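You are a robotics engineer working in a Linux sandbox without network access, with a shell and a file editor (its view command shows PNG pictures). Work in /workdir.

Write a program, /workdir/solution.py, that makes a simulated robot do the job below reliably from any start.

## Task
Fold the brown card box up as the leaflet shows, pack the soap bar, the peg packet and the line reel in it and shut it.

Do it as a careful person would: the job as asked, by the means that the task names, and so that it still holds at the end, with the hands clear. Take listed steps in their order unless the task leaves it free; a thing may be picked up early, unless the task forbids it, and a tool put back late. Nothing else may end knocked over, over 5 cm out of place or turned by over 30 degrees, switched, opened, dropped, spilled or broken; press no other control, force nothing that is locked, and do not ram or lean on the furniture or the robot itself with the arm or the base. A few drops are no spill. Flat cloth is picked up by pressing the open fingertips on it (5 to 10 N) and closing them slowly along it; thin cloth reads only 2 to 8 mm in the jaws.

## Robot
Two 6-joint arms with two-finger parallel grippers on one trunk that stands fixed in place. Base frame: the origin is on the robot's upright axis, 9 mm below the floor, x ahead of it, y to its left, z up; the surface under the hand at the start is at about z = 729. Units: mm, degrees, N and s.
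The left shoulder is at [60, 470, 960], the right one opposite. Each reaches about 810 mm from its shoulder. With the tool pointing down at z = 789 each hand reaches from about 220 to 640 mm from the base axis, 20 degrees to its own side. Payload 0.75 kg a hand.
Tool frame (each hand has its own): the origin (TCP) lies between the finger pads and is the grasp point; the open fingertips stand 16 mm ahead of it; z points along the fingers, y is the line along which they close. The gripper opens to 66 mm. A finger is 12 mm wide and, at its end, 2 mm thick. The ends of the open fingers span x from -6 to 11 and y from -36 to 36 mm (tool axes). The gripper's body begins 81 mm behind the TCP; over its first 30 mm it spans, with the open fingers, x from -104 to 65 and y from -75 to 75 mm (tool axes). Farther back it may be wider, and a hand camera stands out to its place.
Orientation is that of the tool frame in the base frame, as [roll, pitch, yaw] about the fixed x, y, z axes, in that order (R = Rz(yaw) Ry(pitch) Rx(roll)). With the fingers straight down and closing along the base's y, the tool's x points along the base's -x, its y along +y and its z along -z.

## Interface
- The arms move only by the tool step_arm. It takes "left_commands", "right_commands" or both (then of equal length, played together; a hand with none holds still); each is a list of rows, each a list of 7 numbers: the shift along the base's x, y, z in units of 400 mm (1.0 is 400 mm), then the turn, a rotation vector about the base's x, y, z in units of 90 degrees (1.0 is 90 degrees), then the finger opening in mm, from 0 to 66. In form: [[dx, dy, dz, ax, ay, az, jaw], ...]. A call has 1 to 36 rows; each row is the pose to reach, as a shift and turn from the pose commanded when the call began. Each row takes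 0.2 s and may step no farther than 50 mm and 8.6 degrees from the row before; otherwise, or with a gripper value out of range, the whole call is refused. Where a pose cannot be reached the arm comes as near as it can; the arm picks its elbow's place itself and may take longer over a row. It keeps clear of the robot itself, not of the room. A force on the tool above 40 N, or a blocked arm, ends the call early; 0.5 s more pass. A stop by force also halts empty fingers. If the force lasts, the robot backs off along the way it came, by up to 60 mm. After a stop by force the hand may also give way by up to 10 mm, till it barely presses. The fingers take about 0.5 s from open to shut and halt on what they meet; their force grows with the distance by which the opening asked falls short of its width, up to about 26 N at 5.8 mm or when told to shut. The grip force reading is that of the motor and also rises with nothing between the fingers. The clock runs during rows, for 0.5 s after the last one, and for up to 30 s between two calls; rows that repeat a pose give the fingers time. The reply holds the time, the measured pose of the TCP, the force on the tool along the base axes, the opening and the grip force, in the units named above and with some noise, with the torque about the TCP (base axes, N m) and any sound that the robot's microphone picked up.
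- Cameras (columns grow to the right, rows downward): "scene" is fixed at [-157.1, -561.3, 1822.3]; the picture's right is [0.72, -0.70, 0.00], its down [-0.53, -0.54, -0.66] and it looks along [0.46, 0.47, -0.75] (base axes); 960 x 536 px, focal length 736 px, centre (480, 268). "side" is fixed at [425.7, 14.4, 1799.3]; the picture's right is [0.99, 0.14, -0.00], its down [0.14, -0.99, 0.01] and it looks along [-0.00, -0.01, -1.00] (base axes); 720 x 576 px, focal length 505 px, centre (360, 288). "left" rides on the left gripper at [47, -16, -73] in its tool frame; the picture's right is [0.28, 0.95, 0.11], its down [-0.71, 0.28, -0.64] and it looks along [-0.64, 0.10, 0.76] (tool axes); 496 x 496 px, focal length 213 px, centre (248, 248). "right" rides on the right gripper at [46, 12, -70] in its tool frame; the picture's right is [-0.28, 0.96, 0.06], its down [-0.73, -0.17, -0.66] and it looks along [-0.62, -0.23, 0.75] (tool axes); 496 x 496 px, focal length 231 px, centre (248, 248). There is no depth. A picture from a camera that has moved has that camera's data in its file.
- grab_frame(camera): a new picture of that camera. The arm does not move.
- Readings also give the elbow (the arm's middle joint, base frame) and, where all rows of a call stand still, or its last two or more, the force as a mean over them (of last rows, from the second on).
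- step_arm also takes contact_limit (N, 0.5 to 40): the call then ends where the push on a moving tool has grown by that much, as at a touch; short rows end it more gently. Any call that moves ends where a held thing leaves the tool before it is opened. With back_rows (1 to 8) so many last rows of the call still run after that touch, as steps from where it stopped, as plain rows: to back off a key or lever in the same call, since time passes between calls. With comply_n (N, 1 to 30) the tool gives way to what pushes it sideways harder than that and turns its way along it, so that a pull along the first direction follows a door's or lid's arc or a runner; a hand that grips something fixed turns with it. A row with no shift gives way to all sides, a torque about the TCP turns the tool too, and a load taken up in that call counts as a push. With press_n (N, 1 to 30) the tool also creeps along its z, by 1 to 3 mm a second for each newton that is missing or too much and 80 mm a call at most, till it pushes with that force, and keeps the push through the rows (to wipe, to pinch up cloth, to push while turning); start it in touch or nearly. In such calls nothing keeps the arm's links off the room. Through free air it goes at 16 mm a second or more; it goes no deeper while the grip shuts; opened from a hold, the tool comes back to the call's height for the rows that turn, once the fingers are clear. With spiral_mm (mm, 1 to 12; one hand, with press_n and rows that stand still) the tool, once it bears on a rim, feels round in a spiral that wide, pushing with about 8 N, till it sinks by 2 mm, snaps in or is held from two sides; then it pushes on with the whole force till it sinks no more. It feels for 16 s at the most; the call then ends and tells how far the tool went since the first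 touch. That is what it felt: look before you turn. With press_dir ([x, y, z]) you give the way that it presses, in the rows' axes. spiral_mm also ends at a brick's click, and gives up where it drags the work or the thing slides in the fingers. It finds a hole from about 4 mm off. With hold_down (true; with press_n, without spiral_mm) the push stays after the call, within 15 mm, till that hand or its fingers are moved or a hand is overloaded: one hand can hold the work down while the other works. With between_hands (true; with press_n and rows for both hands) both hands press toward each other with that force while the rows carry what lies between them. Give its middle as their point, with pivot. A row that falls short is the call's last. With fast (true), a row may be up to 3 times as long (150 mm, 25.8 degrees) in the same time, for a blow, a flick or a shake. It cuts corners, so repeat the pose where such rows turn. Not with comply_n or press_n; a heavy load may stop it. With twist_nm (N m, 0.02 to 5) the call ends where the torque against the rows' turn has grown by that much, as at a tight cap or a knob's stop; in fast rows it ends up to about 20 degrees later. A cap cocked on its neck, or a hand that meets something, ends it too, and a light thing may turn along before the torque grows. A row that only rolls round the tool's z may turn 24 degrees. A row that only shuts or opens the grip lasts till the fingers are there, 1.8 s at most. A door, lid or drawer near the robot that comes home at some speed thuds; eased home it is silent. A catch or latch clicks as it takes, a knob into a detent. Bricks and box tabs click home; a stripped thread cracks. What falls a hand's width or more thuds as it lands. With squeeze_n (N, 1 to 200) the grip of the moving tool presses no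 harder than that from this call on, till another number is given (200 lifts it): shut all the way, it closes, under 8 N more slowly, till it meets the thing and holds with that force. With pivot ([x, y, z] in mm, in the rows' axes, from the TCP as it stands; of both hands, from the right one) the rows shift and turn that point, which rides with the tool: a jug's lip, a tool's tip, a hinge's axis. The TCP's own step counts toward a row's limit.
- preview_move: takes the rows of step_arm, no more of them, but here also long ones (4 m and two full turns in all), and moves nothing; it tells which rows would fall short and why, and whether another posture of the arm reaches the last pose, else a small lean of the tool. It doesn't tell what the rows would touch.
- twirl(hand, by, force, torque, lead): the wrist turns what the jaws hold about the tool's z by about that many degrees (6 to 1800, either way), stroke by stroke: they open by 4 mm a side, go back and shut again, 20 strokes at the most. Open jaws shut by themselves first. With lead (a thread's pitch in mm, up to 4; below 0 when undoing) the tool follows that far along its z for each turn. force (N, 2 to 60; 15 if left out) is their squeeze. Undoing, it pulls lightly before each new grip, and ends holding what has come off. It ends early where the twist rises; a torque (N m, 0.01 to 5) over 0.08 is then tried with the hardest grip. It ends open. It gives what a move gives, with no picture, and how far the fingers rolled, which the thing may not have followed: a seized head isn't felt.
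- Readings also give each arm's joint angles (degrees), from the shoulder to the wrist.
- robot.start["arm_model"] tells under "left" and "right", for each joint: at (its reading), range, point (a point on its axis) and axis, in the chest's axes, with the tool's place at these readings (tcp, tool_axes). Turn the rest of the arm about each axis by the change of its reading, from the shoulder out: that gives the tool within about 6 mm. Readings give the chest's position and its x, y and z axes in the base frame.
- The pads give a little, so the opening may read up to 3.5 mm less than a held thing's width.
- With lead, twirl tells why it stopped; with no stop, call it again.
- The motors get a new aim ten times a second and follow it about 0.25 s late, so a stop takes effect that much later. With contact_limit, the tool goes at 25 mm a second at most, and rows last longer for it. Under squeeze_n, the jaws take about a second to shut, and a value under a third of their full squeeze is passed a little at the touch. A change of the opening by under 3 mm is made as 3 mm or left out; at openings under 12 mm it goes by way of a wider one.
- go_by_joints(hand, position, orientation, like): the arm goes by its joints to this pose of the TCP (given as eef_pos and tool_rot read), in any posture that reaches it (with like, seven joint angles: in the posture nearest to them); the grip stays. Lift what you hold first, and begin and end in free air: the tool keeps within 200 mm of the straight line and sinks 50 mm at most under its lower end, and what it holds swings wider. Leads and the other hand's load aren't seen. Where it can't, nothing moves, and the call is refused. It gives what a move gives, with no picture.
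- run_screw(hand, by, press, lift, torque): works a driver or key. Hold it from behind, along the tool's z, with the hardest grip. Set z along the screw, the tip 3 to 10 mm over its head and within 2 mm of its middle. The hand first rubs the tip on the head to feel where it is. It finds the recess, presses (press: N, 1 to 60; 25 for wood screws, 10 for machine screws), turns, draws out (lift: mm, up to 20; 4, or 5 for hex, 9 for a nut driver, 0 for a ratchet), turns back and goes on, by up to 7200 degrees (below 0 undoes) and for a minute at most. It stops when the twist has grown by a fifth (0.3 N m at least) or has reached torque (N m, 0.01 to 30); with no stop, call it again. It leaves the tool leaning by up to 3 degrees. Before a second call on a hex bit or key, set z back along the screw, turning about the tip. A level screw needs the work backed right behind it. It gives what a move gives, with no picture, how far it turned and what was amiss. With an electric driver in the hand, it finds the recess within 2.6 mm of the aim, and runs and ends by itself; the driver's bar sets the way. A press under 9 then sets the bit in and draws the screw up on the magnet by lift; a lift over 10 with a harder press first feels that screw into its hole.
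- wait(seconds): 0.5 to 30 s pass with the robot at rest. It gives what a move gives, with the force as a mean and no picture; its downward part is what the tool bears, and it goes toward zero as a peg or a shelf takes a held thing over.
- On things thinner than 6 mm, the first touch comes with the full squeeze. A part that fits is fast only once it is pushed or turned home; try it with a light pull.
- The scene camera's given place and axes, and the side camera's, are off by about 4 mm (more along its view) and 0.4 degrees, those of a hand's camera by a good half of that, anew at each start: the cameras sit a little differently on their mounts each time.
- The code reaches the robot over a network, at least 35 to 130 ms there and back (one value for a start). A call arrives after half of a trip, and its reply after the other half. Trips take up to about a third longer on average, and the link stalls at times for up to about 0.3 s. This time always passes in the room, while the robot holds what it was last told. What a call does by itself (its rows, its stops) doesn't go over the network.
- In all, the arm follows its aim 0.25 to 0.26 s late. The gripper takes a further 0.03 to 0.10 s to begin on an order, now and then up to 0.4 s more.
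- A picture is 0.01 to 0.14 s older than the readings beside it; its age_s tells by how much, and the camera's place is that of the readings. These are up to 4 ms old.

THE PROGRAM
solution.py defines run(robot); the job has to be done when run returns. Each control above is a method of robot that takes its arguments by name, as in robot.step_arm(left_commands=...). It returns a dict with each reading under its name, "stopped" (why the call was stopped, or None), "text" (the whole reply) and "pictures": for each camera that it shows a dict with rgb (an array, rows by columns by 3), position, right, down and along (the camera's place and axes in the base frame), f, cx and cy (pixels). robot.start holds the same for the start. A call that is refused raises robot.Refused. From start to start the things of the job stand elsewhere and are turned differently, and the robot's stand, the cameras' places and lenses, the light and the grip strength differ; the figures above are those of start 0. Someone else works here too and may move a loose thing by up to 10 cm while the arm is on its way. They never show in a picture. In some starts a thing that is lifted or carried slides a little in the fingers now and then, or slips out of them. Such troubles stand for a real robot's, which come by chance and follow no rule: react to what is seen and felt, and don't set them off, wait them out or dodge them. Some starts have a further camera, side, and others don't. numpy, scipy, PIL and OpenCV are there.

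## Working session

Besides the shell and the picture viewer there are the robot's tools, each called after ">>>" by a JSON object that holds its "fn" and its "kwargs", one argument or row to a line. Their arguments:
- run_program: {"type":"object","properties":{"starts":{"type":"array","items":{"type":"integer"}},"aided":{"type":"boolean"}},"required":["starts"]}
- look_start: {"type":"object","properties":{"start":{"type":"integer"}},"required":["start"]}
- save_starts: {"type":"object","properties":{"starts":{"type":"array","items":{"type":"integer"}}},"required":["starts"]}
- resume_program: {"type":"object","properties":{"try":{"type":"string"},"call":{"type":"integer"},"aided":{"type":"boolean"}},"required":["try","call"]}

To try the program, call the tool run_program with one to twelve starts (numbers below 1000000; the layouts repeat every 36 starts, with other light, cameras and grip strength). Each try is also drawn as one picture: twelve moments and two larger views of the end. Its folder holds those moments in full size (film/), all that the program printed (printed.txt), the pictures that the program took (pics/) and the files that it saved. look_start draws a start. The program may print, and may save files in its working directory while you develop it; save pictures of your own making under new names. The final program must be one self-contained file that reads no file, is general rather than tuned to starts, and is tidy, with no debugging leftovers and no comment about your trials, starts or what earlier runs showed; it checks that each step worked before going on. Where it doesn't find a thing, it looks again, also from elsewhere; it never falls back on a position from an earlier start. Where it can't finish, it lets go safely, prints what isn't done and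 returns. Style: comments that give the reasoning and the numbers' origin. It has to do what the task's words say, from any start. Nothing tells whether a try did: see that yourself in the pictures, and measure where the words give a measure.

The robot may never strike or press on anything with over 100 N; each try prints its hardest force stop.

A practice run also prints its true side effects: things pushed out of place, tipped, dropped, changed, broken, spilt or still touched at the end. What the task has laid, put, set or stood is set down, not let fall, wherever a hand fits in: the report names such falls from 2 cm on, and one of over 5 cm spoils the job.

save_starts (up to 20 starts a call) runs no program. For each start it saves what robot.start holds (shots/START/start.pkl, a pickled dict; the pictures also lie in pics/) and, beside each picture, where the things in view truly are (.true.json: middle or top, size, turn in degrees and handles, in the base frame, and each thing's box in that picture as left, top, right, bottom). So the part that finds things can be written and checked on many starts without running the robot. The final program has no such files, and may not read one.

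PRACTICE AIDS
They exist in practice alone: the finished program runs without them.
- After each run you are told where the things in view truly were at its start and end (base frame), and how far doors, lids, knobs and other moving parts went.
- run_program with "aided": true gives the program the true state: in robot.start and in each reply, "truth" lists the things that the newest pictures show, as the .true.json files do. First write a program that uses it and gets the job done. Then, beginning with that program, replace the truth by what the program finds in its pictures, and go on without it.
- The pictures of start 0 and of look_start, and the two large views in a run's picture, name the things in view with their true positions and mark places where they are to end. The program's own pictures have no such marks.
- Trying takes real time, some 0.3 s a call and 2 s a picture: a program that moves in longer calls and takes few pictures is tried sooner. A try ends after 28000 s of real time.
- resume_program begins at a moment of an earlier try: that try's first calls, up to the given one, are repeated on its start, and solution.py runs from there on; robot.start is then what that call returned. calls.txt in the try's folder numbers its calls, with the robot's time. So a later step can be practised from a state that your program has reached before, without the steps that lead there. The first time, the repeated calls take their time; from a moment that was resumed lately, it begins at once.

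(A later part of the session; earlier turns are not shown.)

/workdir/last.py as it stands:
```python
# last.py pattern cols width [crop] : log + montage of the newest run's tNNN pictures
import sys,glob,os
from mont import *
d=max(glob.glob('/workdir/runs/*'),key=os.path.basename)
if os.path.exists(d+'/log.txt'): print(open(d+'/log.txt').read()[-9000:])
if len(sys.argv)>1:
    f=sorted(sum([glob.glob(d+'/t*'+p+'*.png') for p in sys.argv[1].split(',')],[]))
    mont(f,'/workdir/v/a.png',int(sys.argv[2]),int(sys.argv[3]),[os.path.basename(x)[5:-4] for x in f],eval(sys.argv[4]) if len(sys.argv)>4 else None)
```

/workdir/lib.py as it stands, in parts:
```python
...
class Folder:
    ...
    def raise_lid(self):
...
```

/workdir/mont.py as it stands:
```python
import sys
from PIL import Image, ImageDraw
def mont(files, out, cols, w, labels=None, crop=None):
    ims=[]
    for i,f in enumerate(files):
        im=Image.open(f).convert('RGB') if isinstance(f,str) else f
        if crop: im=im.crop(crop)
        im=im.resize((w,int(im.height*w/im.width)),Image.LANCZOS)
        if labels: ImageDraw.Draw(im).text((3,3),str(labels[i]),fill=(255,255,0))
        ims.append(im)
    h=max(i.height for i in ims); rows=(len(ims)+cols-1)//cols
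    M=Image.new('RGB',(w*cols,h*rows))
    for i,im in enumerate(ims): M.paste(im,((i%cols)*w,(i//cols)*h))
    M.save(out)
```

```bash
cd /workdir; python3 last.py | cut -c1-250 | sed -e 's/front=.*inner=[0-9.?]*//; s/e[-+][-+]=[0-9.?]* *//g'; cat $(ls -d runs/* | tail -1)/printed.txt; cat src/e_fold.py src/f_job.py dev.py
```

```text
resumed 906_100_38_161 [905.9  99.5  38.3 161. ]
515 begin [401.8 192.8 719.9] yaw 0.3 tilt 0  s-=91.4 s+=91.5 
  # -4.5
    in -14.3,1.6 out 44.0,-3.1 (-4.0) F [-2.7 -1.2 17.5] o 58.5 g 6.3  
    in -14.7,2.3 out 38.4,20.2 (27.8) F [-6.2  0.5 18.8] o 56.1 g 7.8 30.9 
529 free [401.8 192.9 720. ] yaw -0.0 tilt 0  s-=91.4 w-=13.1 s+=91.5 
  # crease w- 4.7 (-18, -1)
    in -14.8,1.8 out 43.2,-0.8 (-1.0) F [-6.9  3.4 19.8] o 58.1 g 6.3  
    in -15.3,2.6 out 15.2,35.9 (67.0) F [-11.7   2.6  27.2] o 45.2 g 6.0 82.3 
543 free [402.2 192.9 721.1] yaw 0.0 tilt 0  lid=-0.7 s-=91.4 w-=46.4 s+=91.5 
  # -2.7
    in -11.1,1.7 out 40.9,-0.7 (-1.0) F [12.5 -0.5 18.2] o 52.0 g 5.3  
    in -14.8,2.0 out 32.8,18.4 (29.3) F [14.   0.3 15.3] o 50.3 g 8.9 26.6 
557 free [395.1 191.2 719.9] yaw 1.3 tilt 0  s-=91.4 w-=46.2 s+=91.5 w+=10.5 
  # crease w+ 6.6 (18, 1)
    in -16.3,1.5 out 42.9,-0.3 (-0.4) F [11.2 -1.2 14.5] o 59.2 g 7.0  
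    in -15.3,2.6 out 15.6,36.9 (67.1) F [ 7.9  2.8 18.6] o 46.2 g 7.4 76.7 
571 free [390.9 195.5 719.9] yaw 1.0 tilt 0  s-=91.4 w-=46.2 s+=91.5 w+=42.9 
  # crease flap 2.0 (0, 1)
  # -2.7
    in -10.8,1.7 out 41.8,-0.8 (-1.0) F [ 0.4  4.5 17.3] o 52.7 g 9.0  
    in -9.9,3.1 out 20.3,37.3 (61.4) F [-4.9  9.2 21.7] o 45.6 g 6.3 62.3 
585 free [392.1 187.  719.9] yaw 1.1 tilt 0  flap=33.6 s-=91.4 w-=46.2 s+=91.5 w+=42.8 
  # crease flap 2.1 (0, 1)
    in -14.5,1.4 out 29.4,-0.3 (-0.5) F [ 3.8 -1.5 21.8] o 43.9 g 4.9  
    in -13.2,2.7 out 4.4,20.3 (77.9) F [-2.7  2.6 18.6] o 24.8 g 0.0 112.5 
598 free [392.1 189.  719.9] yaw 1.1 tilt 0  flap=64.5 s-=91.4 w-=46.2 s+=91.5 w+=42.8 
  # crease flap 2.1 (0, 1)
  # [ 40. 171.  40.   9.]
    in -35.5,3.0 out -26.6,10.4 (158.6) F [ 0.7 -1.2  8.1] o 11.6 g 0.0 163.8 
608 laid [393.1 185.  719.9] yaw 1.2 tilt 0  flap=96.9 s-=91.4 w-=46.2 s+=91.5 w+=42.8 
  # crease flap 0.1 (0, 1)
  # [ 50. 176.  30.   6.]
    in -43.9,2.6 out -36.9,6.7 (169.7) F [-6.2  9.4 22.2] o 8.2 g 5.5 172.0 
621 laid [394.1 180.  720. ] yaw 1.2 tilt 0  flap=103.4 s-=91.4 w-=46.2 s+=91.5 w+=42.8 
  # (-1, 1, -45) 0 [-0.   0.7 -0.7]
626 tipped [393.1 263.9 807. ] yaw 0.2 tilt 78  back=78.4 flap=103.4 s-=90.4 w-=46.2 s+=89.7 w+=42.8? 
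629 back [394.1 187.1 719.7] yaw 1.3 tilt 0  back=30.2 lid=-1.3 flap=103.4? s-=90.4 w-=46.1 s+=89.7 w+=42.8? 
  # crease s- 57.0 (0, 1)
  # crease s+ 2.5 (-10, -1)
633 shifted [319.   11.7 719.7] yaw 0.0 tilt 0  back=29.7 lid=-1.3? flap=103.4? s-=90.4 w-=46.1? s+=89.7 w+=42.7 
    [   2.3 -224.4   93.6    2.3 -224.4   93.6] [-0.1 -1.  -6. ] 0.0 25.3 
    [ 116.3 -238.1   87.7   90.5 -266.5   87.7] [-0.9 -0.5 -6.6] 38.4 25.7 
    [ 195.8 -307.4   87.7  142.4 -307.1   87.9] [-1.1 -0.5 -6.1] 53.4 25.7 
665 packed [319.1  11.8 719.8] yaw -0.0 tilt 0  back=29.7 lid=-1.7 flap=103.3 s-=90.4 w-=46.1 s+=89.7? w+=42.7 
  # crease back 0.5 (0, 1)
670 over [319.8 -58.6 719.7] yaw -0.6 tilt 0  back=65.0 lid=49.1 flap=103.3 s-=90.4? w-=46.1 s+=89.8 w+=42.7 
674 raised [319.8 -58.5 719.7] yaw -0.7 tilt 0  back=36.7 lid=25.8 flap=103.3 s-=90.4 w-=46.1 s+=89.8 w+=42.7 
  # crease s- 57.4 (0, 1)
  # crease s+ 29.8 (-25, 1)
679 shifted [334.6 168.4 719.7] yaw -89.1 tilt 0  back=36.5 lid=25.8 flap=103.3? s-=90.4 w-=46.1? s+=90.0 w+=42.7 
  # left 0 [ 0.  -0.6 -0.8]
  # right 6.365275392829268 [-0.   0.8 -0.6]
686 squeezed [328.7 169.1 719.6] yaw -91.5 tilt 0  back=42.5 lid=29.1 flap=103.3 s-=90.4 w-=50.5 s+=90.0 w+=43.0 
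690 carried [324.9 164.2 719.6] yaw -92.4 tilt 0  back=60.5 lid=38.6 flap=103.3 s-=90.4 w-=47.7 s+=90.0 w+=43.0 
694 carried [316.7 159.2 719.7] yaw -93.6 tilt 0  back=76.7 lid=49.8 flap=103.3 s-=90.4 w-=47.1 s+=90.0 w+=43.0 
698 carried [316.6 158.1 719.6] yaw -93.9 tilt 0  back=79.7 lid=58.4 flap=103.3 s-=90.4 w-=45.6 s+=90.0 w+=43.0 
702 carried [315.9 156.2 719.6] yaw -94.4 tilt 0  back=79.6 lid=71.7 flap=103.3 s-=90.4 w-=33.6 s+=90.0 w+=32.3 
706 carried [315.7 154.9 719.7] yaw -94.6 tilt 0  back=80.1 lid=91.5 flap=103.2 s-=89.6 w-=-2.6 s+=89.7 w+=-2.2 
712 free [309.2 177.5 727.6] yaw -96.9 tilt 5  back=80.1 lid=90.0 flap=103.1 s-=89.7 w-=0.7 s+=89.7 
  # crease back 0.3 (0, 1)
    in -144.3,59.4 out -144.3,59.4 (157.6) F [-3.9  5.8 23.8] o 0.0 g 25.8  
718 pressed [288.8 137.2 719.7] yaw -79.5 tilt 0  back=72.6 lid=101.3 flap=103.5 s-=89.6 w-=-25.8 s+=89.6 w+=-25.6 
722 free [289.  137.3 719.6] yaw -79.4 tilt 0  back=43.4 lid=61.8 flap=103.2 s-=89.7 w-=-4.8 s+=89.7 w+=-25.6? 
726 free [289.  137.3 719.6] yaw -79.5 tilt 0  back=43.4 lid=61.8 flap=103.2 s-=89.7 w-=-4.8 s+=89.7? w+=-25.6? 

MOVE 956.3 stopped in row 4 (left hand): the force on the tool passed its limit at 40 N (the readings are from after the stop); the commanded pose is now the measured one []
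MOVE 1068.8 stopped in row 17 (left hand): the held thing left the tool; the commanded pose is now the measured one []
MOVE 1168.1 stopped in row 6 (right hand): the held thing left the tool; the commanded pose is now the measured one []
# ---------------------------------------------------------------- hand poses at a crease

DECK_X, DECK_Z = 178, 842
BLOCKS = np.array([[[-15, 15], [-75, 75], [-100, -75]], [[-115, -35], [-30, 30], [-145, -93]], [[30, 67], [-25, 25], [-97, -73]], [[-35, 35], [-35, 35], [-170, -100]]], float)
HULL = np.array([[x, y, z] for xs, ys, zs in BLOCKS for x in xs for y in ys for z in zs])


def polar(r, degrees, off=0.0):
    """A point r along a flap that stands at this angle and off to its outer side: (outward, up) from the crease."""
    a = np.radians(degrees)
    return np.array([r * np.cos(a) + off * np.sin(a), r * np.sin(a) - off * np.cos(a)])


class Plane:
    """Hand poses in an upright plane."""

    def __init__(self, origin, out, flip=1, tilt=0.0, up=Z):
        self.frame = pose(origin, np.array([np.cross(out, up), out, up]).T)
        self.rest = turn(Y, tilt) @ np.diag([-flip, flip, -1.0])
        self.flip = flip
        self.corner = 3.7 - 4.7 * np.clip(self.rest[2, 0] * 20, -1, 1)

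    def hand(self, point, lean, opening, tip=0, jaw=None):
        """The outer (1) or inner (-1) fingertip, or their middle, at a point; the hand leans inward."""
        r = turn(X, lean) @ self.rest
        t = self.frame @ pose([0, *point] - r @ [self.corner, tip * self.flip * opening / 2, 16], r)
        return t, float(np.clip(opening if jaw is None else jaw, 0, 66))

    def pinned(self, inset, lean, opening, jaw=None, up=0):
        """The inner fingertip on the card; as the hand leans, the tip rolls onto its 2 mm thick back."""
        return self.hand([-inset, 1 + up + 2.5 * np.sin(np.radians(max(0, lean)))], lean, opening, -1, jaw)


def Crease(box, angles, name, along=0.0, tilt=0.0, flip=1):
    """The plane across a crease."""
    parent, point, axis, _ = CUT[name]
    t = box @ frames(angles)[parent]
    return Plane(apply(t, np.array([*point, 0]) + along * abs(axis)), t[:3, :3] @ np.cross(Z, axis), flip, tilt, t[:3, 2])


def lifted(goal, by):
    return pose(by * Z) @ goal[0], goal[1]


# ---------------------------------------------------------------- the job

TILTS = (0, -10, 10, -18, 18, -25, 25)
WORK = np.array([405.0, 330.0])


class Folder:
    def __init__(self, robot):
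        self.robot = robot
        self.hands = Hands(robot)
        self.arm = self.hands.left
        self.box, self.angles = None, {}

    def angle(self, name):
        return self.angles.get(name, 0)

    def raised(self, name):
        return self.angle(name) + (0.88 * self.angle("inner") if name == "top" else 0)

    def move(self, goals, pace=10, touching=False, rest=1, **options):
        options.setdefault('squeeze_n', 200)
        return self.hands.move(pace, () if touching else HANDS, rest, options, **{self.arm.hand: goals})

    def rim(self):
        t = panel_poses(self.box, self.angles)[EDGE_PANEL]
        return np.einsum("nij,nj->ni", t[:, :3, :3], EDGE_PLACE) + t[:, :3, 3]

    def travel(self, goal):
        shift, spin = gap(self.arm.true(), goal[0])
        near = np.linalg.norm(shift[:2]) < 25 and np.linalg.norm(spin) < 0.6
        return self.hands.travel(self.arm.hand, goal, 0 if near else self.rim()[:, 2].max() + 45)

    def strain(self, goals):
        rim = self.rim()
        p = np.concatenate([apply(inverse(goal), rim) for goal, _ in goals])[:, None]
        room = np.maximum(BLOCKS[..., 0] - p, p - BLOCKS[..., 1]).max(2).min()
        return self.arm.strain(goals, self.box[2, 3]) + 3 * max(0, 5 - room)

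    def tips(self, c):
        """Inner and outer fingertip in the plane across a crease: (outward, up)."""
        return apply(inverse(c.frame) @ self.arm.true(), [[c.corner, s * c.flip * self.arm.opening / 2, 16] for s in (-1, 1)])[:, 1:]

    def crease(self, name, path, along=0.0, tilts=TILTS):
        """The way to hold the hand at a crease that makes path(crease) easiest for the arm."""
        best = None
        for tilt in tilts:
            for flip in (1, -1):
                c = Crease(self.box, self.angles, name, along, tilt, flip)
                goals = path(c)
                cost = self.strain(goals) + abs(tilt) / 5 + abs(self.arm.posture(goals[0][0])[0] - self.arm.q).max() / 200
                if best is None or cost < best[0]:
                    best = cost, c, tilt, flip
        if best[0] < 12 or tilts is TILTS:
            self.note("crease", name, round(best[0], 1), best[2:])
        best[1].cost = best[0]
        return best[1]

    def drag(self, target):
        """Slide the blank under a fingertip."""
        for _ in range(6):
            shift = np.r_[target - self.box[:2, 3], 0]
            if np.linalg.norm(shift) < 12:
                return
            at = apply(self.box, [0, 0, 17])
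            down = (pose(at, turn(Z, heading(at - self.arm.shoulder)) @ np.diag([-1.0, 1, -1])), 0)
            self.travel(lifted(down, 8))
            self.move(down, 4, True)
            self.arm.push = -6 * Z
            self.move([down, (pose(shift) @ down[0], 0)], 15, True)
            self.feel()
            self.arm.push = 0 * Z
            self.move((pose(shift + 30 * Z) @ down[0], 0), 15)
            self.look("dragged")

    def settle(self, goal, within=0.8):
        """Repeat a move in free air until the friction's leftover is small."""
        for _ in range(3):
            if np.linalg.norm(apply(self.arm.true(), TIP) - apply(goal[0], TIP)) < within:
                break
            self.move(goal)

    def pin(self, down, force=16):
        self.travel(lifted(down, 5))
        self.settle(lifted(down, 4))
        self.move(down, 4, True, 0)
        self.arm.push = -force * Z
        self.move([down, down], 4, True, 0)

    def unpin(self, c, inset, lean, opening=66):
        self.arm.push = 0 * Z
        self.move([c.hand([-inset, 6], lean, self.arm.opening, -1, self.arm.jaw)] + [c.hand([-inset, 6], lean, opening, -1)] * 2
                  + [c.hand([-inset, 25], lean / 2, opening, -1)], 15, squeeze_n=8)

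    def peel(self, name, width, along=0.0, hold=5):
        """Lift a flap by its edge."""
        begin = max(0, self.raised(name))
        edge = polar(width, begin, CARD / 2)
        inset = min(2.5 if name == "inner" else 15, 62.5 - edge[0])
        flat = begin < 3
        for top in (48, 42, 36, 28, 20):
            c = self.crease(name, lambda c: [c.hand([-inset, 1], lean, inset + edge[0] - 8, -1) for lean in np.linspace(0, top, 7)], along, (0,) if flat else TILTS)
            if c.cost < 12:
                break
        opening = min(66, inset + edge[0] + 4 + begin / 4)
        self.pin(c.hand([-inset, 1], -1.5, opening, -1))
        lean = -2
        span = inset + edge[0] - 1.5
        if flat:
            card = self.tips(c)[0, 1]
            self.move([c.hand([-inset, 1], -1.5, span, -1)] * 2 + [c.hand([-inset, 3], -5, span, -1)], 20, True, 0)
            lean = np.degrees((self.tips(c)[1, 1] - card) / span)
            self.note(round(lean, 1))
        else:
            self.move([c.hand([-inset, 1], lean, span + 1, -1)], 20, True, 0)
        self.move([c.hand([-inset, 1], lean, span, -1, self.arm.jaw)] + [c.hand([-inset, 1], lean, span, -1, span - 9)] * 2, 20, True, 0, squeeze_n=8)
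        self.feel(c)
        left = self.arm.opening + 1 - edge[0]
        high = max(0, edge[1] + 1)
        goals = []
        for f in np.linspace(0, 1, int(top / 6) + 2)[1:] ** 1.2:
            line = polar(width, begin + f * (top + 2) * (1 + left / width), CARD / 2) + [left, -1.4]
            span = np.sqrt(line @ line - high ** 2)
            lean = heading(line) - heading([span, high])
            goals.append(c.pinned(inset, lean, span - 1)[0])
        self.move([(g, span - 9) for g in goals], 20, True, 0, squeeze_n=9)
        self.robot.wait(seconds=hold)
        self.feel(c, name)
        self.unpin(c, inset, lean)
        self.look("free")

    def lift(self, name, width, along=0.0):
        for _ in range(7):
            if self.raised(name) > 38:
                return
            self.peel(name, width, along)
        raise Failed("not raised")

    def fold(self, name, width, most, enough, along=0.0, hold=8):
        self.lift(name, width, along)
        for _ in range(4):
            if self.raised(name) > enough:
                return
            self.lay(name, width, most, along, hold)

    def lay(self, name, width, most, along=0.0, hold=0):
        """Pin behind a half raised flap; shut and roll the jaws so that the outer finger lays it over."""
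        begin = self.raised(name)
        edge = polar(width, begin, CARD / 2)
        inset = min(60 - max(edge[0], 2), 50)

        def course(top):
            end = min(most, 90 + top + np.degrees(np.arcsin(min(1, (inset * np.cos(np.radians(top)) - 2) / (width + 2)))))
            for angle in np.linspace(begin, end, 16):
                lean = top * np.clip((angle - 65) / (end - 75), 0, 1)
                line = polar(1, lean)
                if angle - lean < 90:
                    yield angle, lean, (polar(width, angle, CARD / 2) + [inset, -CARD / 2]) @ line
                else:
                    normal = polar(0, angle, 1)
                    yield angle, lean, (CARD / 2 - normal @ [-inset, CARD / 2]) / (normal @ line)

        top = min(45, 80 - inset)
        while True:
            c = self.crease(name, lambda c: [c.pinned(inset, lean, o) for _, lean, o in list(course(top))[::3]], along)
            if c.cost < 12 or top < 20:
                break
            top -= 6
        steps = list(course(top))
        self.note(np.round([inset, *steps[-1]]))
        self.pin(c.hand([-inset, 1], 0, min(66, steps[0][2] + 10), -1), 15)
        self.move([c.pinned(inset, lean, o) for _, lean, o in steps], 20, True, 1, squeeze_n=18)
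        if hold:
            self.robot.wait(seconds=hold)
        self.feel(c, name)
        back = [step for step in steps[::-2] if step[0] > 0.5 * steps[-1][0]]
        self.move([c.pinned(inset, lean, o) for _, lean, o in back] + [c.pinned(inset, back[-1][1], 66)], 20, True, 0)
        self.arm.push = 0 * Z
        self.move([c.hand([-inset, 8], back[-1][1], 66, -1), c.hand([-min(inset, 28), 25], 0, 66, -1)], 15)
< truncated lines 292-312 >
...f.arm.push = 0 * Z
        self.move([at(c, angle, 3) for angle in np.linspace(most, 0.6 * most + 5, 5)] + [at(c, 0.6 * most + 5, 35)])
        self.look("pressed")

    def ear(self, s, e, top=146, tip=5):
        name = ("ear", s, e)
        stands = self.angles["side", s]
        corner = apply(self.box, [s * HALF_U, e * EAR_V, 0])

        def held(way, side, angle, jaw=0, out=0, load=0):
            flip, tilt = way
            r = turn(Z, s * e * tilt) @ np.array([np.cross(flip * Z, -s * X), flip * Z, -s * X]).T
            tipped = about(corner, self.box[:3, 0], e * tip * np.interp(load, [0, 12, 130], [0, 0.6, 1]))
            at = [s * (146 - 22 + out), e * (EAR_V + 30 - tilt / 6), 0]
            return tipped @ self.box @ frames({("side", s): side, name: angle})[name] @ pose(at - r @ TIP, r), jaw

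        def above(way, angle, jaw):
            return lifted((pose(held(way, stands, angle, jaw, 22)[0][:3, 3], held(way, 86, angle, jaw)[0][:3, :3]), jaw), 16)

        now, side = self.angles.get(name, 0), 82
        cost = lambda way: self.strain([above(way, now, 40)] + [held(way, side, a) for a in np.linspace(now, top, 8)]) + abs(way[1]) / 10
        way = min([(flip, tilt) for flip in (1, -1) for tilt in (0, 15, 30)], key=cost)
        self.note(name, way, cost(way))
        self.travel(above(way, now, 40))
        self.move([held(way, stands, now, 40)], 10)
        self.move([held(way, stands, now)] * 3 + [held(way, side, a, load=a - now) for a in np.linspace(now, top, 22)], 20, True)
        self.robot.wait(seconds=6)
        self.look("over", keep=True)
        rest = 0.6 * top + 2
        self.move([held(way, side, a, load=4 * (a - rest - 8)) for a in np.linspace(top, rest, 10)] + [held(way, 97, rest)] * 2 + [held(way, 97, rest, 20)] * 2 + [lifted(above(way, rest, 20), 12)], 20)
        self.look("ear")

    def hold_down(self, point):
        """Press the shut left hand on the card."""
        at = apply(self.box, [*point, 17])
        down = (pose(at, turn(Z, heading(at - self.arm.shoulder)) @ np.diag([-1.0, 1, -1])), 0)
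        self.travel(lifted(down, 8))
        self.move(down, 4, True)
        self.arm.push = -8 * Z
        self.move([down, down], 4, True)
        return down

    def tuck(self):
        """Set the jaws on the front wall's top like a fork, push it upright and sink down astride it."""
        front = self.angle("front")
        down = self.hold_down((0, 110))
        self.arm = self.hands.right

        def held(c, wall, lean, radius, opening, away=0):
            return c.hand(polar(radius, wall, CARD / 2) + [away, 0], lean, opening, 1)

        def roll(c):
            keys = np.array([[front, -40, 38, 66], [89, -40, 38, 66], [89, -24, 36, 34], [89, -20, 24, 26], [89, -18, 10, 24]])
            return [held(c, *[np.interp(i, [0, 8, 14, 18, 22], k) for k in keys.T]) for i in range(23)]

        grip = lambda c, lean, jaw=0, z=12: c.hand([-5, z], lean, 0, 0, jaw)
        c = self.crease("front", lambda c: roll(c) + [grip(c, -18)])
        self.travel(lifted(held(c, front, -40, 38, 66, 30), 35))
        self.move([held(c, front, -40, 38, 66, 6)])
        self.feel(c, "front")
        for k in range(11):
            self.move(roll(c)[1 + 2 * k:3 + 2 * k], 20, True, 0)
            self.feel(c, "front")
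            if self.arm.force[2] > 30:
                raise Failed("jam")
        self.hands.left.push = 0 * Z
        self.hands.move(left=lifted(down, 150))
        self.move([grip(c, -18)] * 6, 20, True)
        self.feel(c, "front")
        self.robot.wait(seconds=10)
        self.look("tucked", keep=True)
        self.move([grip(c, -18, 66, 25)] * 3 + [c.hand([20, 90], -18, 66)])
        self.look("free")
        self.arm = self.hands.left

    def shift(self, target, sides=(-1, 1), nudge=0):
        """Take the blank by a side and slide it to a pose."""
        slide = target @ inverse(self.box)
        held = lambda c, a, jaw=0, r=25: c.hand(polar(r, a), a - 90, 0, 0, jaw)
        moved = lambda goal: (slide @ goal[0], goal[1])
        ways = [(self.crease(("side", s), lambda c: [held(c, 90), moved(held(c, 90)), moved(held(c, 90, 0, 70))]), self.angle(("side", s))) for s in sides]
        c, stands = min(ways, key=lambda way: way[0].cost)
        self.travel(held(c, stands, 40, 60))
        self.move([held(c, stands, 40)] + [held(c, stands)] * 3 + [moved(held(c, stands))] + [moved(held(c, 90 + nudge))] * 3
                  + [moved(held(c, 90, 30))] * 2 + [moved(held(c, 90, 30, 70))], 12)
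        self.look("shifted")

    def back_wall(self):
        """Tip the whole box over its back crease while the table holds the lid; then slide it to a pose."""
        hinge = apply(self.box, [0, HALF_V, 0])

        def held(way, tipped, jaw=0, back=0):
            s, flip, tilt = way
            c = Crease(self.box, self.angles, ("side", s), 10, tilt, flip)
            t = c.hand([0, 25], 0, 0)[0] @ pose(-back * Z)
            return pose(min(tipped / 5, 3) * Z) @ about(hinge, self.box[:3, 0], -tipped) @ t, jaw

        way = min([(s, flip, s * tilt) for s in (-1, 1) for flip in (1, -1) for tilt in (25, 35, 45)],
                  key=lambda way: self.arm.strain([held(way, a) for a in range(0, 91, 15)], self.box[2, 3]))
        self.note(way, self.arm.strain([held(way, a) for a in range(0, 91, 15)], self.box[2, 3]), held(way, 0)[0][:3, 2])
        self.travel(held(way, 0, 40, 50))
        self.move([held(way, 0, 40)] + [held(way, 0)] * 3 + [held(way, a) for a in np.linspace(0, 93, 20)], 20, True)
        self.robot.wait(seconds=8)
        self.look("tipped", keep=True)
        self.move([held(way, a) for a in np.linspace(90, 0, 14)] + [held(way, 0, 30)] * 2 + [held(way, 0, 30, 60)], 15)
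        self.look("back")

    def raise_lid(self):
        begin = self.angle("back")

        def at(c, angle, back=0):
            corner = polar(221, angle, CARD / 2) if angle < 90 else [0, WALL] + polar(170, angle, CARD / 2)
            lean = np.interp(angle, [30, 85], [-45, 15])
            return c.hand(corner - polar(np.interp(angle, [80, 125], [18, 36]), max(angle, 113 + lean)) + [back, 0], lean, 0)

        c = self.crease("back", lambda c: [at(c, begin - 10, 45)] + [at(c, a) for a in (90, 125)])
        self.travel(at(c, begin - 10, 45))
        self.move([at(c, a) for a in np.linspace(begin - 8, 127, 16)], 15, True)
        self.robot.wait(seconds=6)
        self.look("over", keep=True)
        self.move([at(c, a) for a in np.linspace(120, 55, 7)] + [lifted(at(c, 55, 30), 50)], 20)
        self.look("raised")

    def shut(self, wing=99):
        """Squeeze the wings in between two fingertips and carry the lid down until they are inside the sides."""
        back, lid = self.angle("back"), self.angle("lid")
        keys = np.array([[back, lid, 132], [90, max(lid, 22), 128], [90, 45, 118], [90, 68, 116]])
        course = [[np.interp(i, [0, 8, 13, 18], k) for k in keys.T] for i in range(19)]

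        def at(s, r, state, out=0):
            t = self.box @ frames({"back": state[0], "lid": state[1], ("wing", s): wing})["wing", s]
            return pose(apply(t, [s * (92.1 + 26), 140.2 + state[2], -CARD / 2 - 1.5]) + s * out * self.box[:3, 0] - r @ TIP, r), 0

        ways = {}
        for hand, s in (("left", -1), ("right", 1)):
            self.arm = self.hands.arms[hand]
            turns = [Plane(X, s * self.box[:3, 0], flip, tilt).hand([0, 0], lean, 0)[0][:3, :3] for flip in (1, -1) for tilt in (0, -15, 15, -30, 30) for lean in (-40, -52)]
            cost = lambda r: self.strain([at(s, r, course[0], 35)]) + self.arm.strain([at(s, r, k) for k in course[::6]], self.box[2, 3])
            ways[hand] = s, min(turns, key=cost)
            self.note(hand, cost(ways[hand][1]), ways[hand][1][:, 2])
            self.travel(at(*ways[hand], course[0], 35))
        both = lambda states, out=0, pace=12: self.hands.move(pace, (), **{h: [at(*ways[h], k, out) for k in states] for h in HANDS})
        both(course[:1], 0, 5)
        self.look("squeezed", keep=True)
        for k in (course[1:5], course[5:9], course[9:12], course[12:15], course[15:]):
            both(k)
            self.look("carried", keep=True)
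        self.robot.wait(seconds=6)
        both(course[-1:], 40)
        self.travel((pose([300, -250, 900], np.diag([-1.0, 1, -1])), 66))
        self.arm = self.hands.left
        self.look("free")

    def press_lid(self):
        at = lambda c, angle: c.hand([0, WALL] + polar(145, 90 + angle, CARD / 2), 0, 0)
        begin = self.angle("back") + self.angle("lid") - 90
        c = self.crease("back", lambda c: [at(c, begin - 5), at(c, 90)])
        self.travel(at(c, begin - 5))
        self.move([at(c, a) for a in np.linspace(begin, 90, 6)], 6, True)
        self.robot.wait(seconds=10)
        self.feel(c)
        self.look("pressed", keep=True)
        self.move(lifted(at(c, 90), 100))
        self.look("free")
        self.robot.wait(seconds=20)
        self.look("free")
import pickle
np.set_printoptions(precision=1,suppress=True,linewidth=200)
def log(*a):
    with open('log.txt','a') as f: print(*a,file=f)
DOWN=np.diag([-1.,1,-1])
def draw(view,panels,place=None,s=2,col=(0,255,255),img=None):
    place=view.place if place is None else place
    im=cv2.resize(view.rgb,None,fx=s,fy=s,interpolation=cv2.INTER_CUBIC) if img is None else img
    e=Edges(view,place,panels,2)
    for p,sc in zip(e.pixel,e.score): cv2.circle(im,tuple(int(round(a)) for a in (p+.5)*s-.5),1,col if sc[1:4].max()>.3 else (255,0,0),-1)
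    return im
OFFS={18:{'left':[-0.09,0.0,-0.1,0.5,0.29,2.3],'right':[0.09,0.15,-0.38,-0.18,0.47,-1.19]}}
NAMES={'front wall':'front','wall top':'top','inner wall':'inner','back wall':'back','lid':'lid','lid flap':'flap','left side':('side',-1),'right side':('side',1),'left lid wing':('wing',-1),'right lid wing':('wing',1),
 'left front ear':('ear',-1,-1),'right front ear':('ear',1,-1),'left back ear':('ear',-1,1),'right back ear':('ear',1,1)}
def short(n): return n if isinstance(n,str) else n[0][0]+''.join('+' if k>0 else '-' for k in n[1:])
MID={'base':(0,0),'front':(0,-114.8),'top':(0,-143.6),'inner':(0,-172),'back':(0,114.7),'lid':(0,224.4)}
for s_ in (-1,1):
    MID['side',s_]=(122.1*s_,0); MID['ear',s_,-1]=(122.1*s_,-115.1); MID['ear',s_,1]=(122.1*s_,114.2)
def true_state(truth,A):
    C={}
    for t in truth:
        n=t['name'].replace('brown card box ','')
        if n in NAMES: A[NAMES[n]]=t['now']; C[NAMES[n]]=t['centre']
        if n=='brown card box': C['base']=t['centre']
    F=frames(A); ks=[k for k in C if k in MID and (CUT[k][0] in C or k=='base')]
    if len(ks)<3: return None,C
    p=np.array([apply(F[k],[*MID[k],0]) for k in ks]); q=np.array([C[k] for k in ks])
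    r=Rotation.align_vectors(q-q.mean(0),p-p.mean(0))[0].as_matrix()
    if r[2,2]>np.cos(np.radians(.8)): r=turn(Z,heading(r[:,0]))
    return pose(q.mean(0)-r@p.mean(0),r),C
def tr(robot,label,cams=('side','scene'),A={}):
    T=[]
    for c in cams:
        r=robot.grab_frame(camera=c); T+=r['truth']
        from PIL import Image
        tr.n=getattr(tr,'n',0)+1; Image.fromarray(r['pictures'][c]['rgb']).save(f't{tr.n:03d}_{c}_{label}.png')
    B,C=true_state(T,A)
    log(getattr(robot,'n','')-len(cams),label,None if B is None else f'{B[:3,3]} yaw {heading(B[:3,0]):.1f} tilt {np.degrees(np.arccos(min(1,B[2,2]))):.0f}',' '.join(f'{short(n)}={A[n]:.1f}'+'?'*(n not in C) for n in PANELS if n in A and abs(A[n])>.6))
    return B,dict(A)
def hand(p,toward,across,at=(3.5,0,16)):
    z=unit(toward); y=unit(np.asarray(across,float)-z*(z@across)); R=np.array([np.cross(y,z),y,z]).T
    return pose(np.asarray(p,float)-R@at,R)
class Dev(Folder):
    def note(s,*a): log('  #',*[short(k) if isinstance(k,tuple) and k in CUT else k for k in a])
    def feel(s,c=None,n=None):
        if c: return log('   ',st(s,c),ang(s,n) if n else '',s.hands.heard)
        a=s.arm; log('   ',apply(inverse(s.box)@a.true(),[[3.5,-a.opening/2,16],[3.5,a.opening/2,16]]).ravel(),a.force,a.opening,s.hands.reply['left_grasp_force'],s.hands.heard)
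    def look(s,label='',keep=False):
        B,A=tr(s.robot,label,('side','left','scene') if getattr(s,'three',0) else ('side',s.arm.hand))
        if not keep: s.box,s.angles=(B if B is not None else s.box),A
class Tap:
    """robot wrapper: saves the program's state before each call, keyed by the last motion's time, for resume_program"""
    def __init__(s,robot): s.r=robot; s.start=robot.start; s.Refused=robot.Refused; s.J=None; s.last=None; s.n=0
    def save(s):
        if s.J is None or s.last is None or type(s.r).__name__=='Fake': return
        st=({h:dict(a.__dict__) for h,a in s.J.hands.arms.items()},{k:v for k,v in s.J.__dict__.items() if k not in ('robot','hands','arm','eyes') and not callable(v)},s.n,
            {k:v for k,v in s.J.eyes.__dict__.items() if k not in ('robot','hands')} if hasattr(s.J,'eyes') else {})
        pickle.dump(st,open(key(s.last),'wb'))
    def __getattr__(s,n):
        def f(**k):
            s.n+=1; r=getattr(s.r,n)(**k)
            if 'left_eef_pos' in r: s.last=r
            return r
        return f
def key(r): return '/workdir/state/'+'_'.join(f'{a:.0f}' for a in [r['t'],*np.array(r['left_eef_pos'])/5])+'.pkl'
def dev(robot,i=18,cls=None):
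    import glob
    robot=Tap(robot); J=(cls or Dev)(robot); robot.J=J
    if i in OFFS:
        for h in HANDS: J.hands.arms[h].error[:6]=OFFS[i][h]
    if robot.start['t']>1:
        me=np.array([robot.start['t'],*np.array(robot.start['left_eef_pos'])/5])
        f=min(glob.glob('/workdir/state/*'),key=lambda f:abs(np.array(f[15:-4].split('_'),float)-me)@[.2,1,1,1])
        arms,job,robot.n,eyes=pickle.load(open(f,'rb')); log('resumed',f[15:-4],me)
        for g in sorted(glob.glob('/workdir/runs/*/calls.txt'))[::-1]:
            k=[int(l.split()[0]) for l in open(g) if l.split()[1:4]==[f"{robot.start['t']:.1f}",'s','step_arm'] and abs(int(l.split()[0])-robot.n)<6]
            if k: robot.n=k[0]; break
        for h in HANDS: J.hands.arms[h].__dict__.update(arms[h])
        J.__dict__.update(job)
        if eyes: J.eyes.__dict__.update(eyes)
    play=J.hands.play
    def play2(*a,**k): r=play(*a,**k); robot.save(); return r
    J.hands.play=play2
    J.fake=type(robot.r).__name__=='Fake'
    return J

def run(robot):
    try: main(robot)
    except Failed as e: log('FAILED',e)
def ang(J,n):
    a={}; true_state(J.robot.grab_frame(camera='left' if n!='front' else 'scene')['truth'],a); return a.get(n) if n not in('top','front','inner') else ' '.join(f'{a[k]:.0f}' if k in a else '?' for k in['front','top','inner']+[('side',-1),('side',1),('ear',-1,-1),('ear',1,-1)]*(n=='front'))
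def st(J,c):
    A=J.arm; t=apply(inverse(c.frame)@A.true(),[[c.corner,s*c.flip*A.opening/2,16] for s in (-1,1)])
    return f"in {t[0,1]:.1f},{t[0,2]:.1f} out {t[1,1]:.1f},{t[1,2]:.1f} ({heading(t[1,1:]):.1f}) F {A.force} o {A.opening} g {J.hands.reply[A.hand+'_grasp_force']}"
```

```bash
cd /workdir; ls runs/087_start18/*.png | tail -45; cat mont.py; cat last.py
```

```text
runs/087_start18/t021_side_back.png
runs/087_start18/t022_left_back.png
runs/087_start18/t023_side_shifted.png
runs/087_start18/t024_left_shifted.png
runs/087_start18/t025_side_packed.png
runs/087_start18/t026_left_packed.png
runs/087_start18/t027_side_over.png
runs/087_start18/t028_left_over.png
runs/087_start18/t029_scene_over.png
runs/087_start18/t030_side_raised.png
runs/087_start18/t031_left_raised.png
runs/087_start18/t032_scene_raised.png
runs/087_start18/t033_side_shifted.png
runs/087_start18/t034_left_shifted.png
runs/087_start18/t035_scene_shifted.png
runs/087_start18/t036_side_squeezed.png
runs/087_start18/t037_left_squeezed.png
runs/087_start18/t038_scene_squeezed.png
runs/087_start18/t039_side_carried.png
runs/087_start18/t040_left_carried.png
runs/087_start18/t041_scene_carried.png
runs/087_start18/t042_side_carried.png
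runs/087_start18/t043_left_carried.png
runs/087_start18/t044_scene_carried.png
runs/087_start18/t045_side_carried.png
runs/087_start18/t046_left_carried.png
runs/087_start18/t047_scene_carried.png
runs/087_start18/t048_side_carried.png
runs/087_start18/t049_left_carried.png
runs/087_start18/t050_scene_carried.png
runs/087_start18/t051_side_carried.png
runs/087_start18/t052_left_carried.png
runs/087_start18/t053_scene_carried.png
runs/087_start18/t054_side_free.png
runs/087_start18/t055_left_free.png
runs/087_start18/t056_scene_free.png
runs/087_start18/t057_side_pressed.png
runs/087_start18/t058_left_pressed.png
runs/087_start18/t059_scene_pressed.png
runs/087_start18/t060_side_free.png
runs/087_start18/t061_left_free.png
runs/087_start18/t062_scene_free.png
runs/087_start18/t063_side_free.png
runs/087_start18/t064_left_free.png
runs/087_start18/t065_scene_free.png
import sys
from PIL import Image, ImageDraw
def mont(files, out, cols, w, labels=None, crop=None):
    ims=[]
    for i,f in enumerate(files):
        im=Image.open(f).convert('RGB') if isinstance(f,str) else f
        if crop: im=im.crop(crop)
        im=im.resize((w,int(im.height*w/im.width)),Image.LANCZOS)
        if labels: ImageDraw.Draw(im).text((3,3),str(labels[i]),fill=(255,255,0))
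        ims.append(im)
    h=max(i.height for i in ims); rows=(len(ims)+cols-1)//cols
    M=Image.new('RGB',(w*cols,h*rows))
    for i,im in enumerate(ims): M.paste(im,((i%cols)*w,(i//cols)*h))
    M.save(out)
# last.py pattern cols width [crop] : log + montage of the newest run's tNNN pictures
import sys,glob,os
from mont import *
d=max(glob.glob('/workdir/runs/*'),key=os.path.basename)
if os.path.exists(d+'/log.txt'): print(open(d+'/log.txt').read()[-9000:])
if len(sys.argv)>1:
    f=sorted(sum([glob.glob(d+'/t*'+p+'*.png') for p in sys.argv[1].split(',')],[]))
    mont(f,'/workdir/v/a.png',int(sys.argv[2]),int(sys.argv[3]),[os.path.basename(x)[5:-4] for x in f],eval(sys.argv[4]) if len(sys.argv)>4 else None)
```

```bash
cd /workdir; python3 - <<'E'
from mont import *
import glob
d='runs/087_start18/'
f=[glob.glob(d+f't{n:03d}*')[0] for n in (33,36,39,45,51)]
g=[glob.glob(d+f't{n:03d}*')[0] for n in (35,38,41,47,53)]
h=[glob.glob(d+f't{n:03d}*')[0] for n in (34,37,40,46,52)]
ims=[Image.open(x).crop((200,80,500,380)) for x in f]+[Image.open(x).crop((300,100,600,400)) for x in g]+[Image.open(x) for x in h]
mont(ims,'v/a.png',5,380)
E
```

```text
(no output)
```

View /workdir/v/a.png

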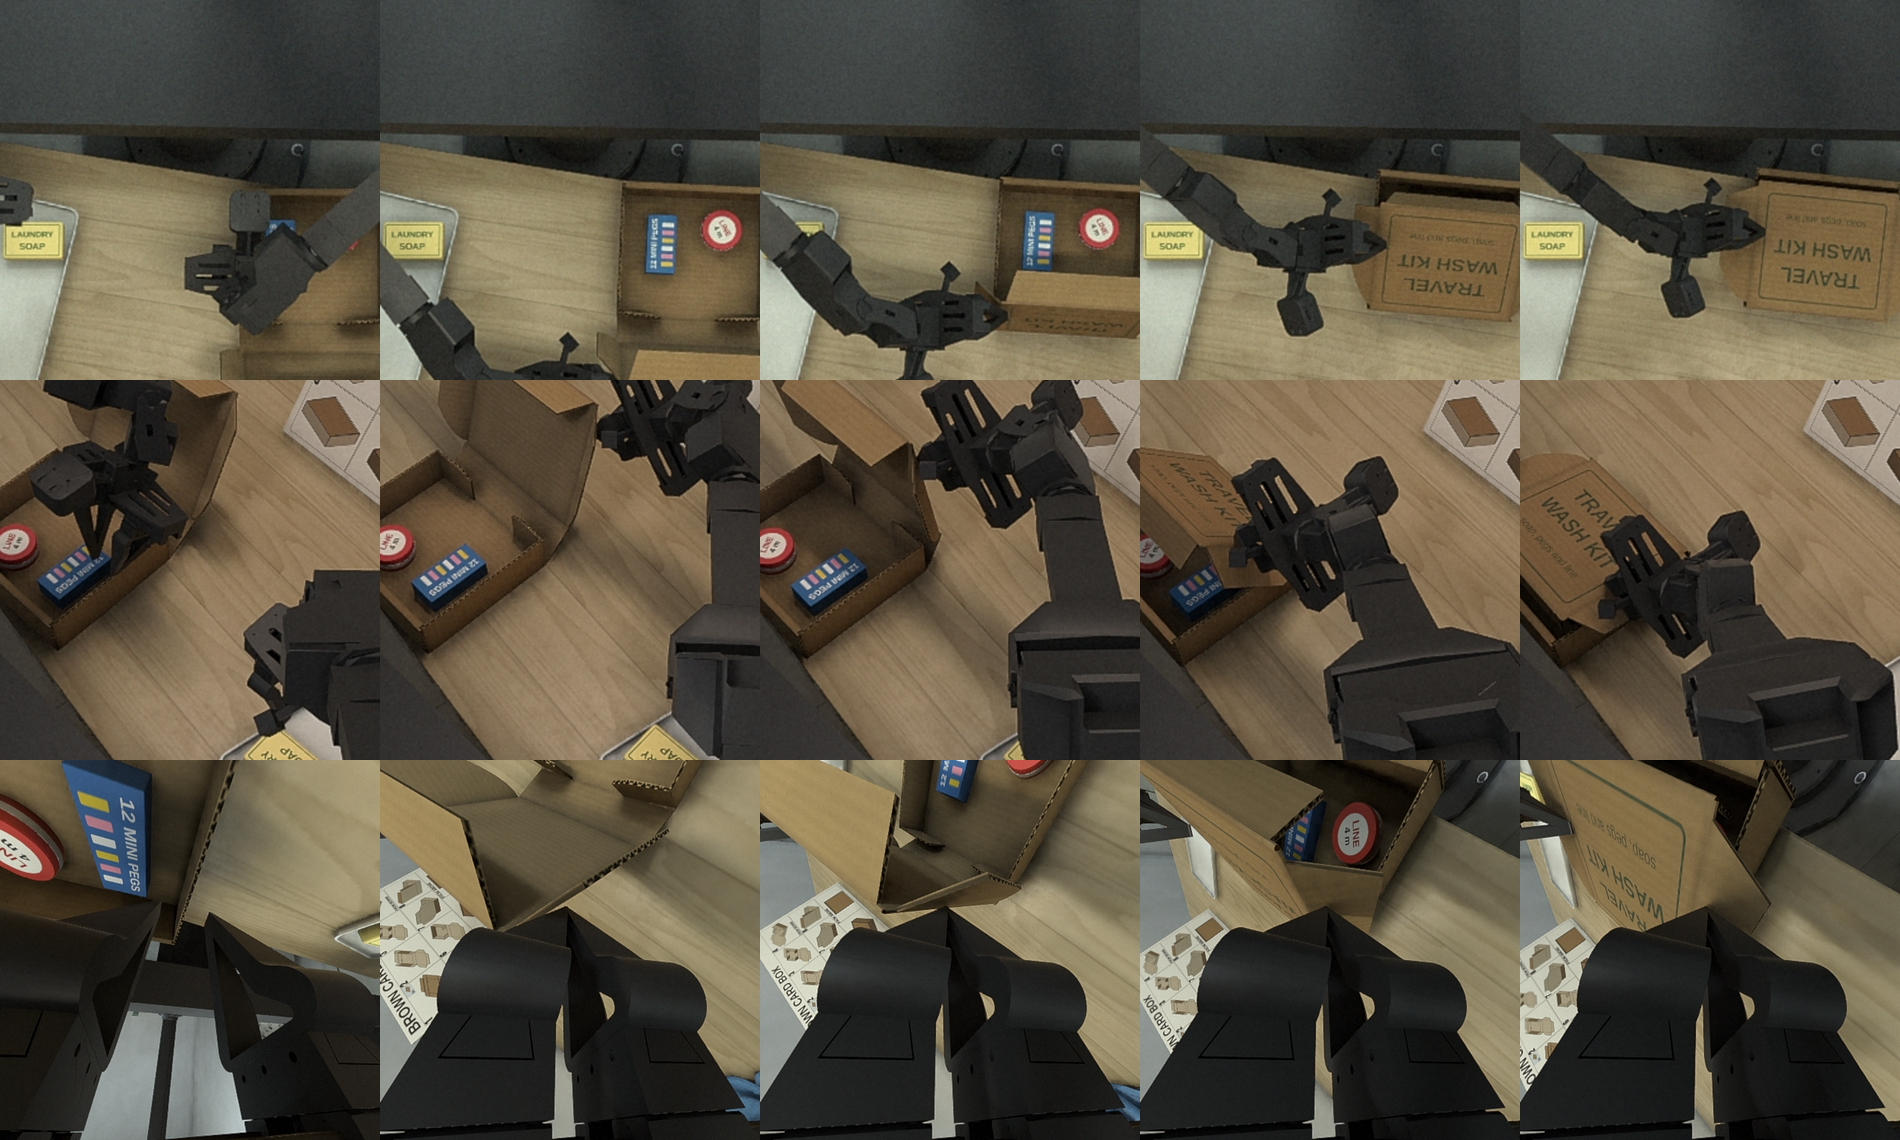

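```bash
cd /workdir
sed -n 630,650p runs/087_start18/calls.txt; sed -n 1,75p src/c_model.py; grep -n "pressed\|free" runs/086_start18/log.txt | tail -5 | cut -c1-250
```

```text
630 1135.8 s grab_frame
631 1136.1 s grab_frame
632 1141.4 s step_arm
633 1149.8 s step_arm
634 1149.9 s grab_frame
635 1150.2 s grab_frame
636 1154.9 s step_arm
637 1159.3 s step_arm
638 1161.1 s step_arm
639 1162.0 s step_arm
640 1163.2 s step_arm
641 1165.3 s step_arm
642 1168.1 s step_arm
643 1169.4 s step_arm
644 1172.6 s step_arm
645 1175.2 s step_arm
646 1178.4 s step_arm
647 1183.2 s step_arm
648 1184.9 s step_arm
649 1186.1 s step_arm
650 1187.1 s step_arm
# ---------------------------------------------------------------- the blank

CARD = 2.8
HALF_U, HALF_V, WALL = 96.6, 89.1, 51.1
EAR_V = 85.7


def mirrored(half):
    return half + [(-u, v) for u, v in half[::-1]]


def die_cut():
    """name: (parent, point of the crease, its axis, outline), in the flat blank's frame."""
    cut = {
        "base": (None, (0, 0), X, mirrored([(96.6, -89.1), (96.6, 89.1)])),
        "front": ("base", (0, -89.1), -X, mirrored([(98, -140.2), (98, -96), (96.6, -89.1)])),
        "top": ("front", (0, -140.2), -X, mirrored([(93.5, -147), (93.5, -140.2)])),
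        "inner": ("top", (0, -147), -X, mirrored([(36, -196.7), (38, -200), (70, -200), (72, -196.7), (91, -196.7), (93.5, -147)])),
        "back": ("base", (0, 89.1), X, mirrored([(96.6, 89.1), (96.6, 140.2)])),
        "lid": ("back", (0, 140.2), X, mirrored([(92.1, 140.2), (92.1, 308.6)])),
        "flap": ("lid", (0, 308.6), X, mirrored([(87.5, 308.6), (75.4, 351)])),
    }
    for s in (-1, 1):
        cut["side", s] = ("base", (s * 96.6, 0), -s * Y, [(s * u, v) for u, v in [(96.6, -85.7), (147.7, -85.7), (147.7, 85.7), (96.6, 85.7)]])
        cut["wing", s] = ("lid", (s * 92.1, 224), -s * Y, [(s * u, v) for u, v in [(92.1, 146), (103, 149), (113, 156.5), (122, 167), (135, 193), (135, 284.8), (92.1, 301.5)]])
        for e in (-1, 1):
            cut["ear", s, e] = (("side", s), (s * 122, e * 85.7), e * X, [(s * u, e * v) for u, v in [(99.7, 85.7), (146, 85.7), (146, 125.5), (136, 145 - 0.7 * e), (99.7, 145 - 0.7 * e)]])
    return cut


CUT = die_cut()
PANELS = list(CUT)
SLOTS = [[(s * 36, -85.0), (s * 72, -85.0), (s * 72, -79.8), (s * 36, -79.8)] for s in (-1, 1)]


def inside(outline, points):
    """Which of the points (n by 2) lie in a polygon."""
    a = np.asarray(outline, float)
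    b = np.roll(a, -1, 0)
    u, v = points[:, :1], points[:, 1:2]
    cross = (a[:, 1] > v) != (b[:, 1] > v)
    at = a[:, 0] + (v - a[:, 1]) * (b[:, 0] - a[:, 0]) / (b[:, 1] - a[:, 1] + 1e-12)
    return (cross & (u < at)).sum(1) % 2 == 1


def edge_samples(spacing=7):
    """Points on the cut edges and creases: panel number, place, outward normal, is it a crease."""
    rows = []
    for k, name in enumerate(PANELS):
        _, point, axis, outline = CUT[name]
        for ring in [outline] + (SLOTS if name == "base" else []):
            ring, hole = np.array(ring, float), ring is not outline
            for a, b in zip(ring, np.roll(ring, -1, 0)):
                n = int(np.linalg.norm(b - a) / spacing)
                if n == 0:
                    continue
                places = a + (b - a) * ((np.arange(n) + 0.5) / n)[:, None]
                out = unit([b[1] - a[1], a[0] - b[0]])
                if inside(ring, places[:1] + 0.1 * out)[0] != hole:
                    out = -out
                for p in places:
                    beyond = [other for other in PANELS if other != name and inside(CUT[other][3], (p + 0.3 * out)[None])[0]]
                    if not beyond or beyond[0] == CUT[name][0]:
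                        rows.append((k, *p, 0, *out, 0, bool(beyond)))
    rows = np.array(rows)
    return rows[:, 0].astype(int), rows[:, 1:4], rows[:, 4:7], rows[:, 7] > 0


EDGE_PANEL, EDGE_PLACE, EDGE_OUT, EDGE_CREASE = edge_samples()


def frames(angles):
    """Pose of each panel in the box's frame, for crease angles given by name."""
    out = {None: np.eye(4)}
    for name, (parent, point, axis, _) in CUT.items():
35:807 pressed [320.6   7.3 719.6] yaw -0.3 tilt 0 front=89.5 top=94.8 inner=84.3 back=90.4 lid=92.1 flap=100.2 s-=90.4 w-=96.9 e-+=90.0? s+=89.8 w+=95.2? e+-=89.6? e++=90.0?
37:811 pressed [320.6   7.3 719.6] yaw -0.3 tilt 0 front=89.5 top=94.8 inner=84.3 back=90.0 lid=92.6 flap=99.9 s-=90.4 w-=96.9 e-+=90.0? s+=89.8 w+=95.2? e+-=89.6? e++=90.0?
38:816 free [320.5   7.3 719.7] yaw -0.3 tilt 0 front=89.5 top=94.8 inner=84.3 back=50.5 lid=55.3 flap=100.0 s-=90.4 w-=96.9 e-+=87.5 s+=89.8 w+=95.2 e+-=89.6? e++=87.0
```

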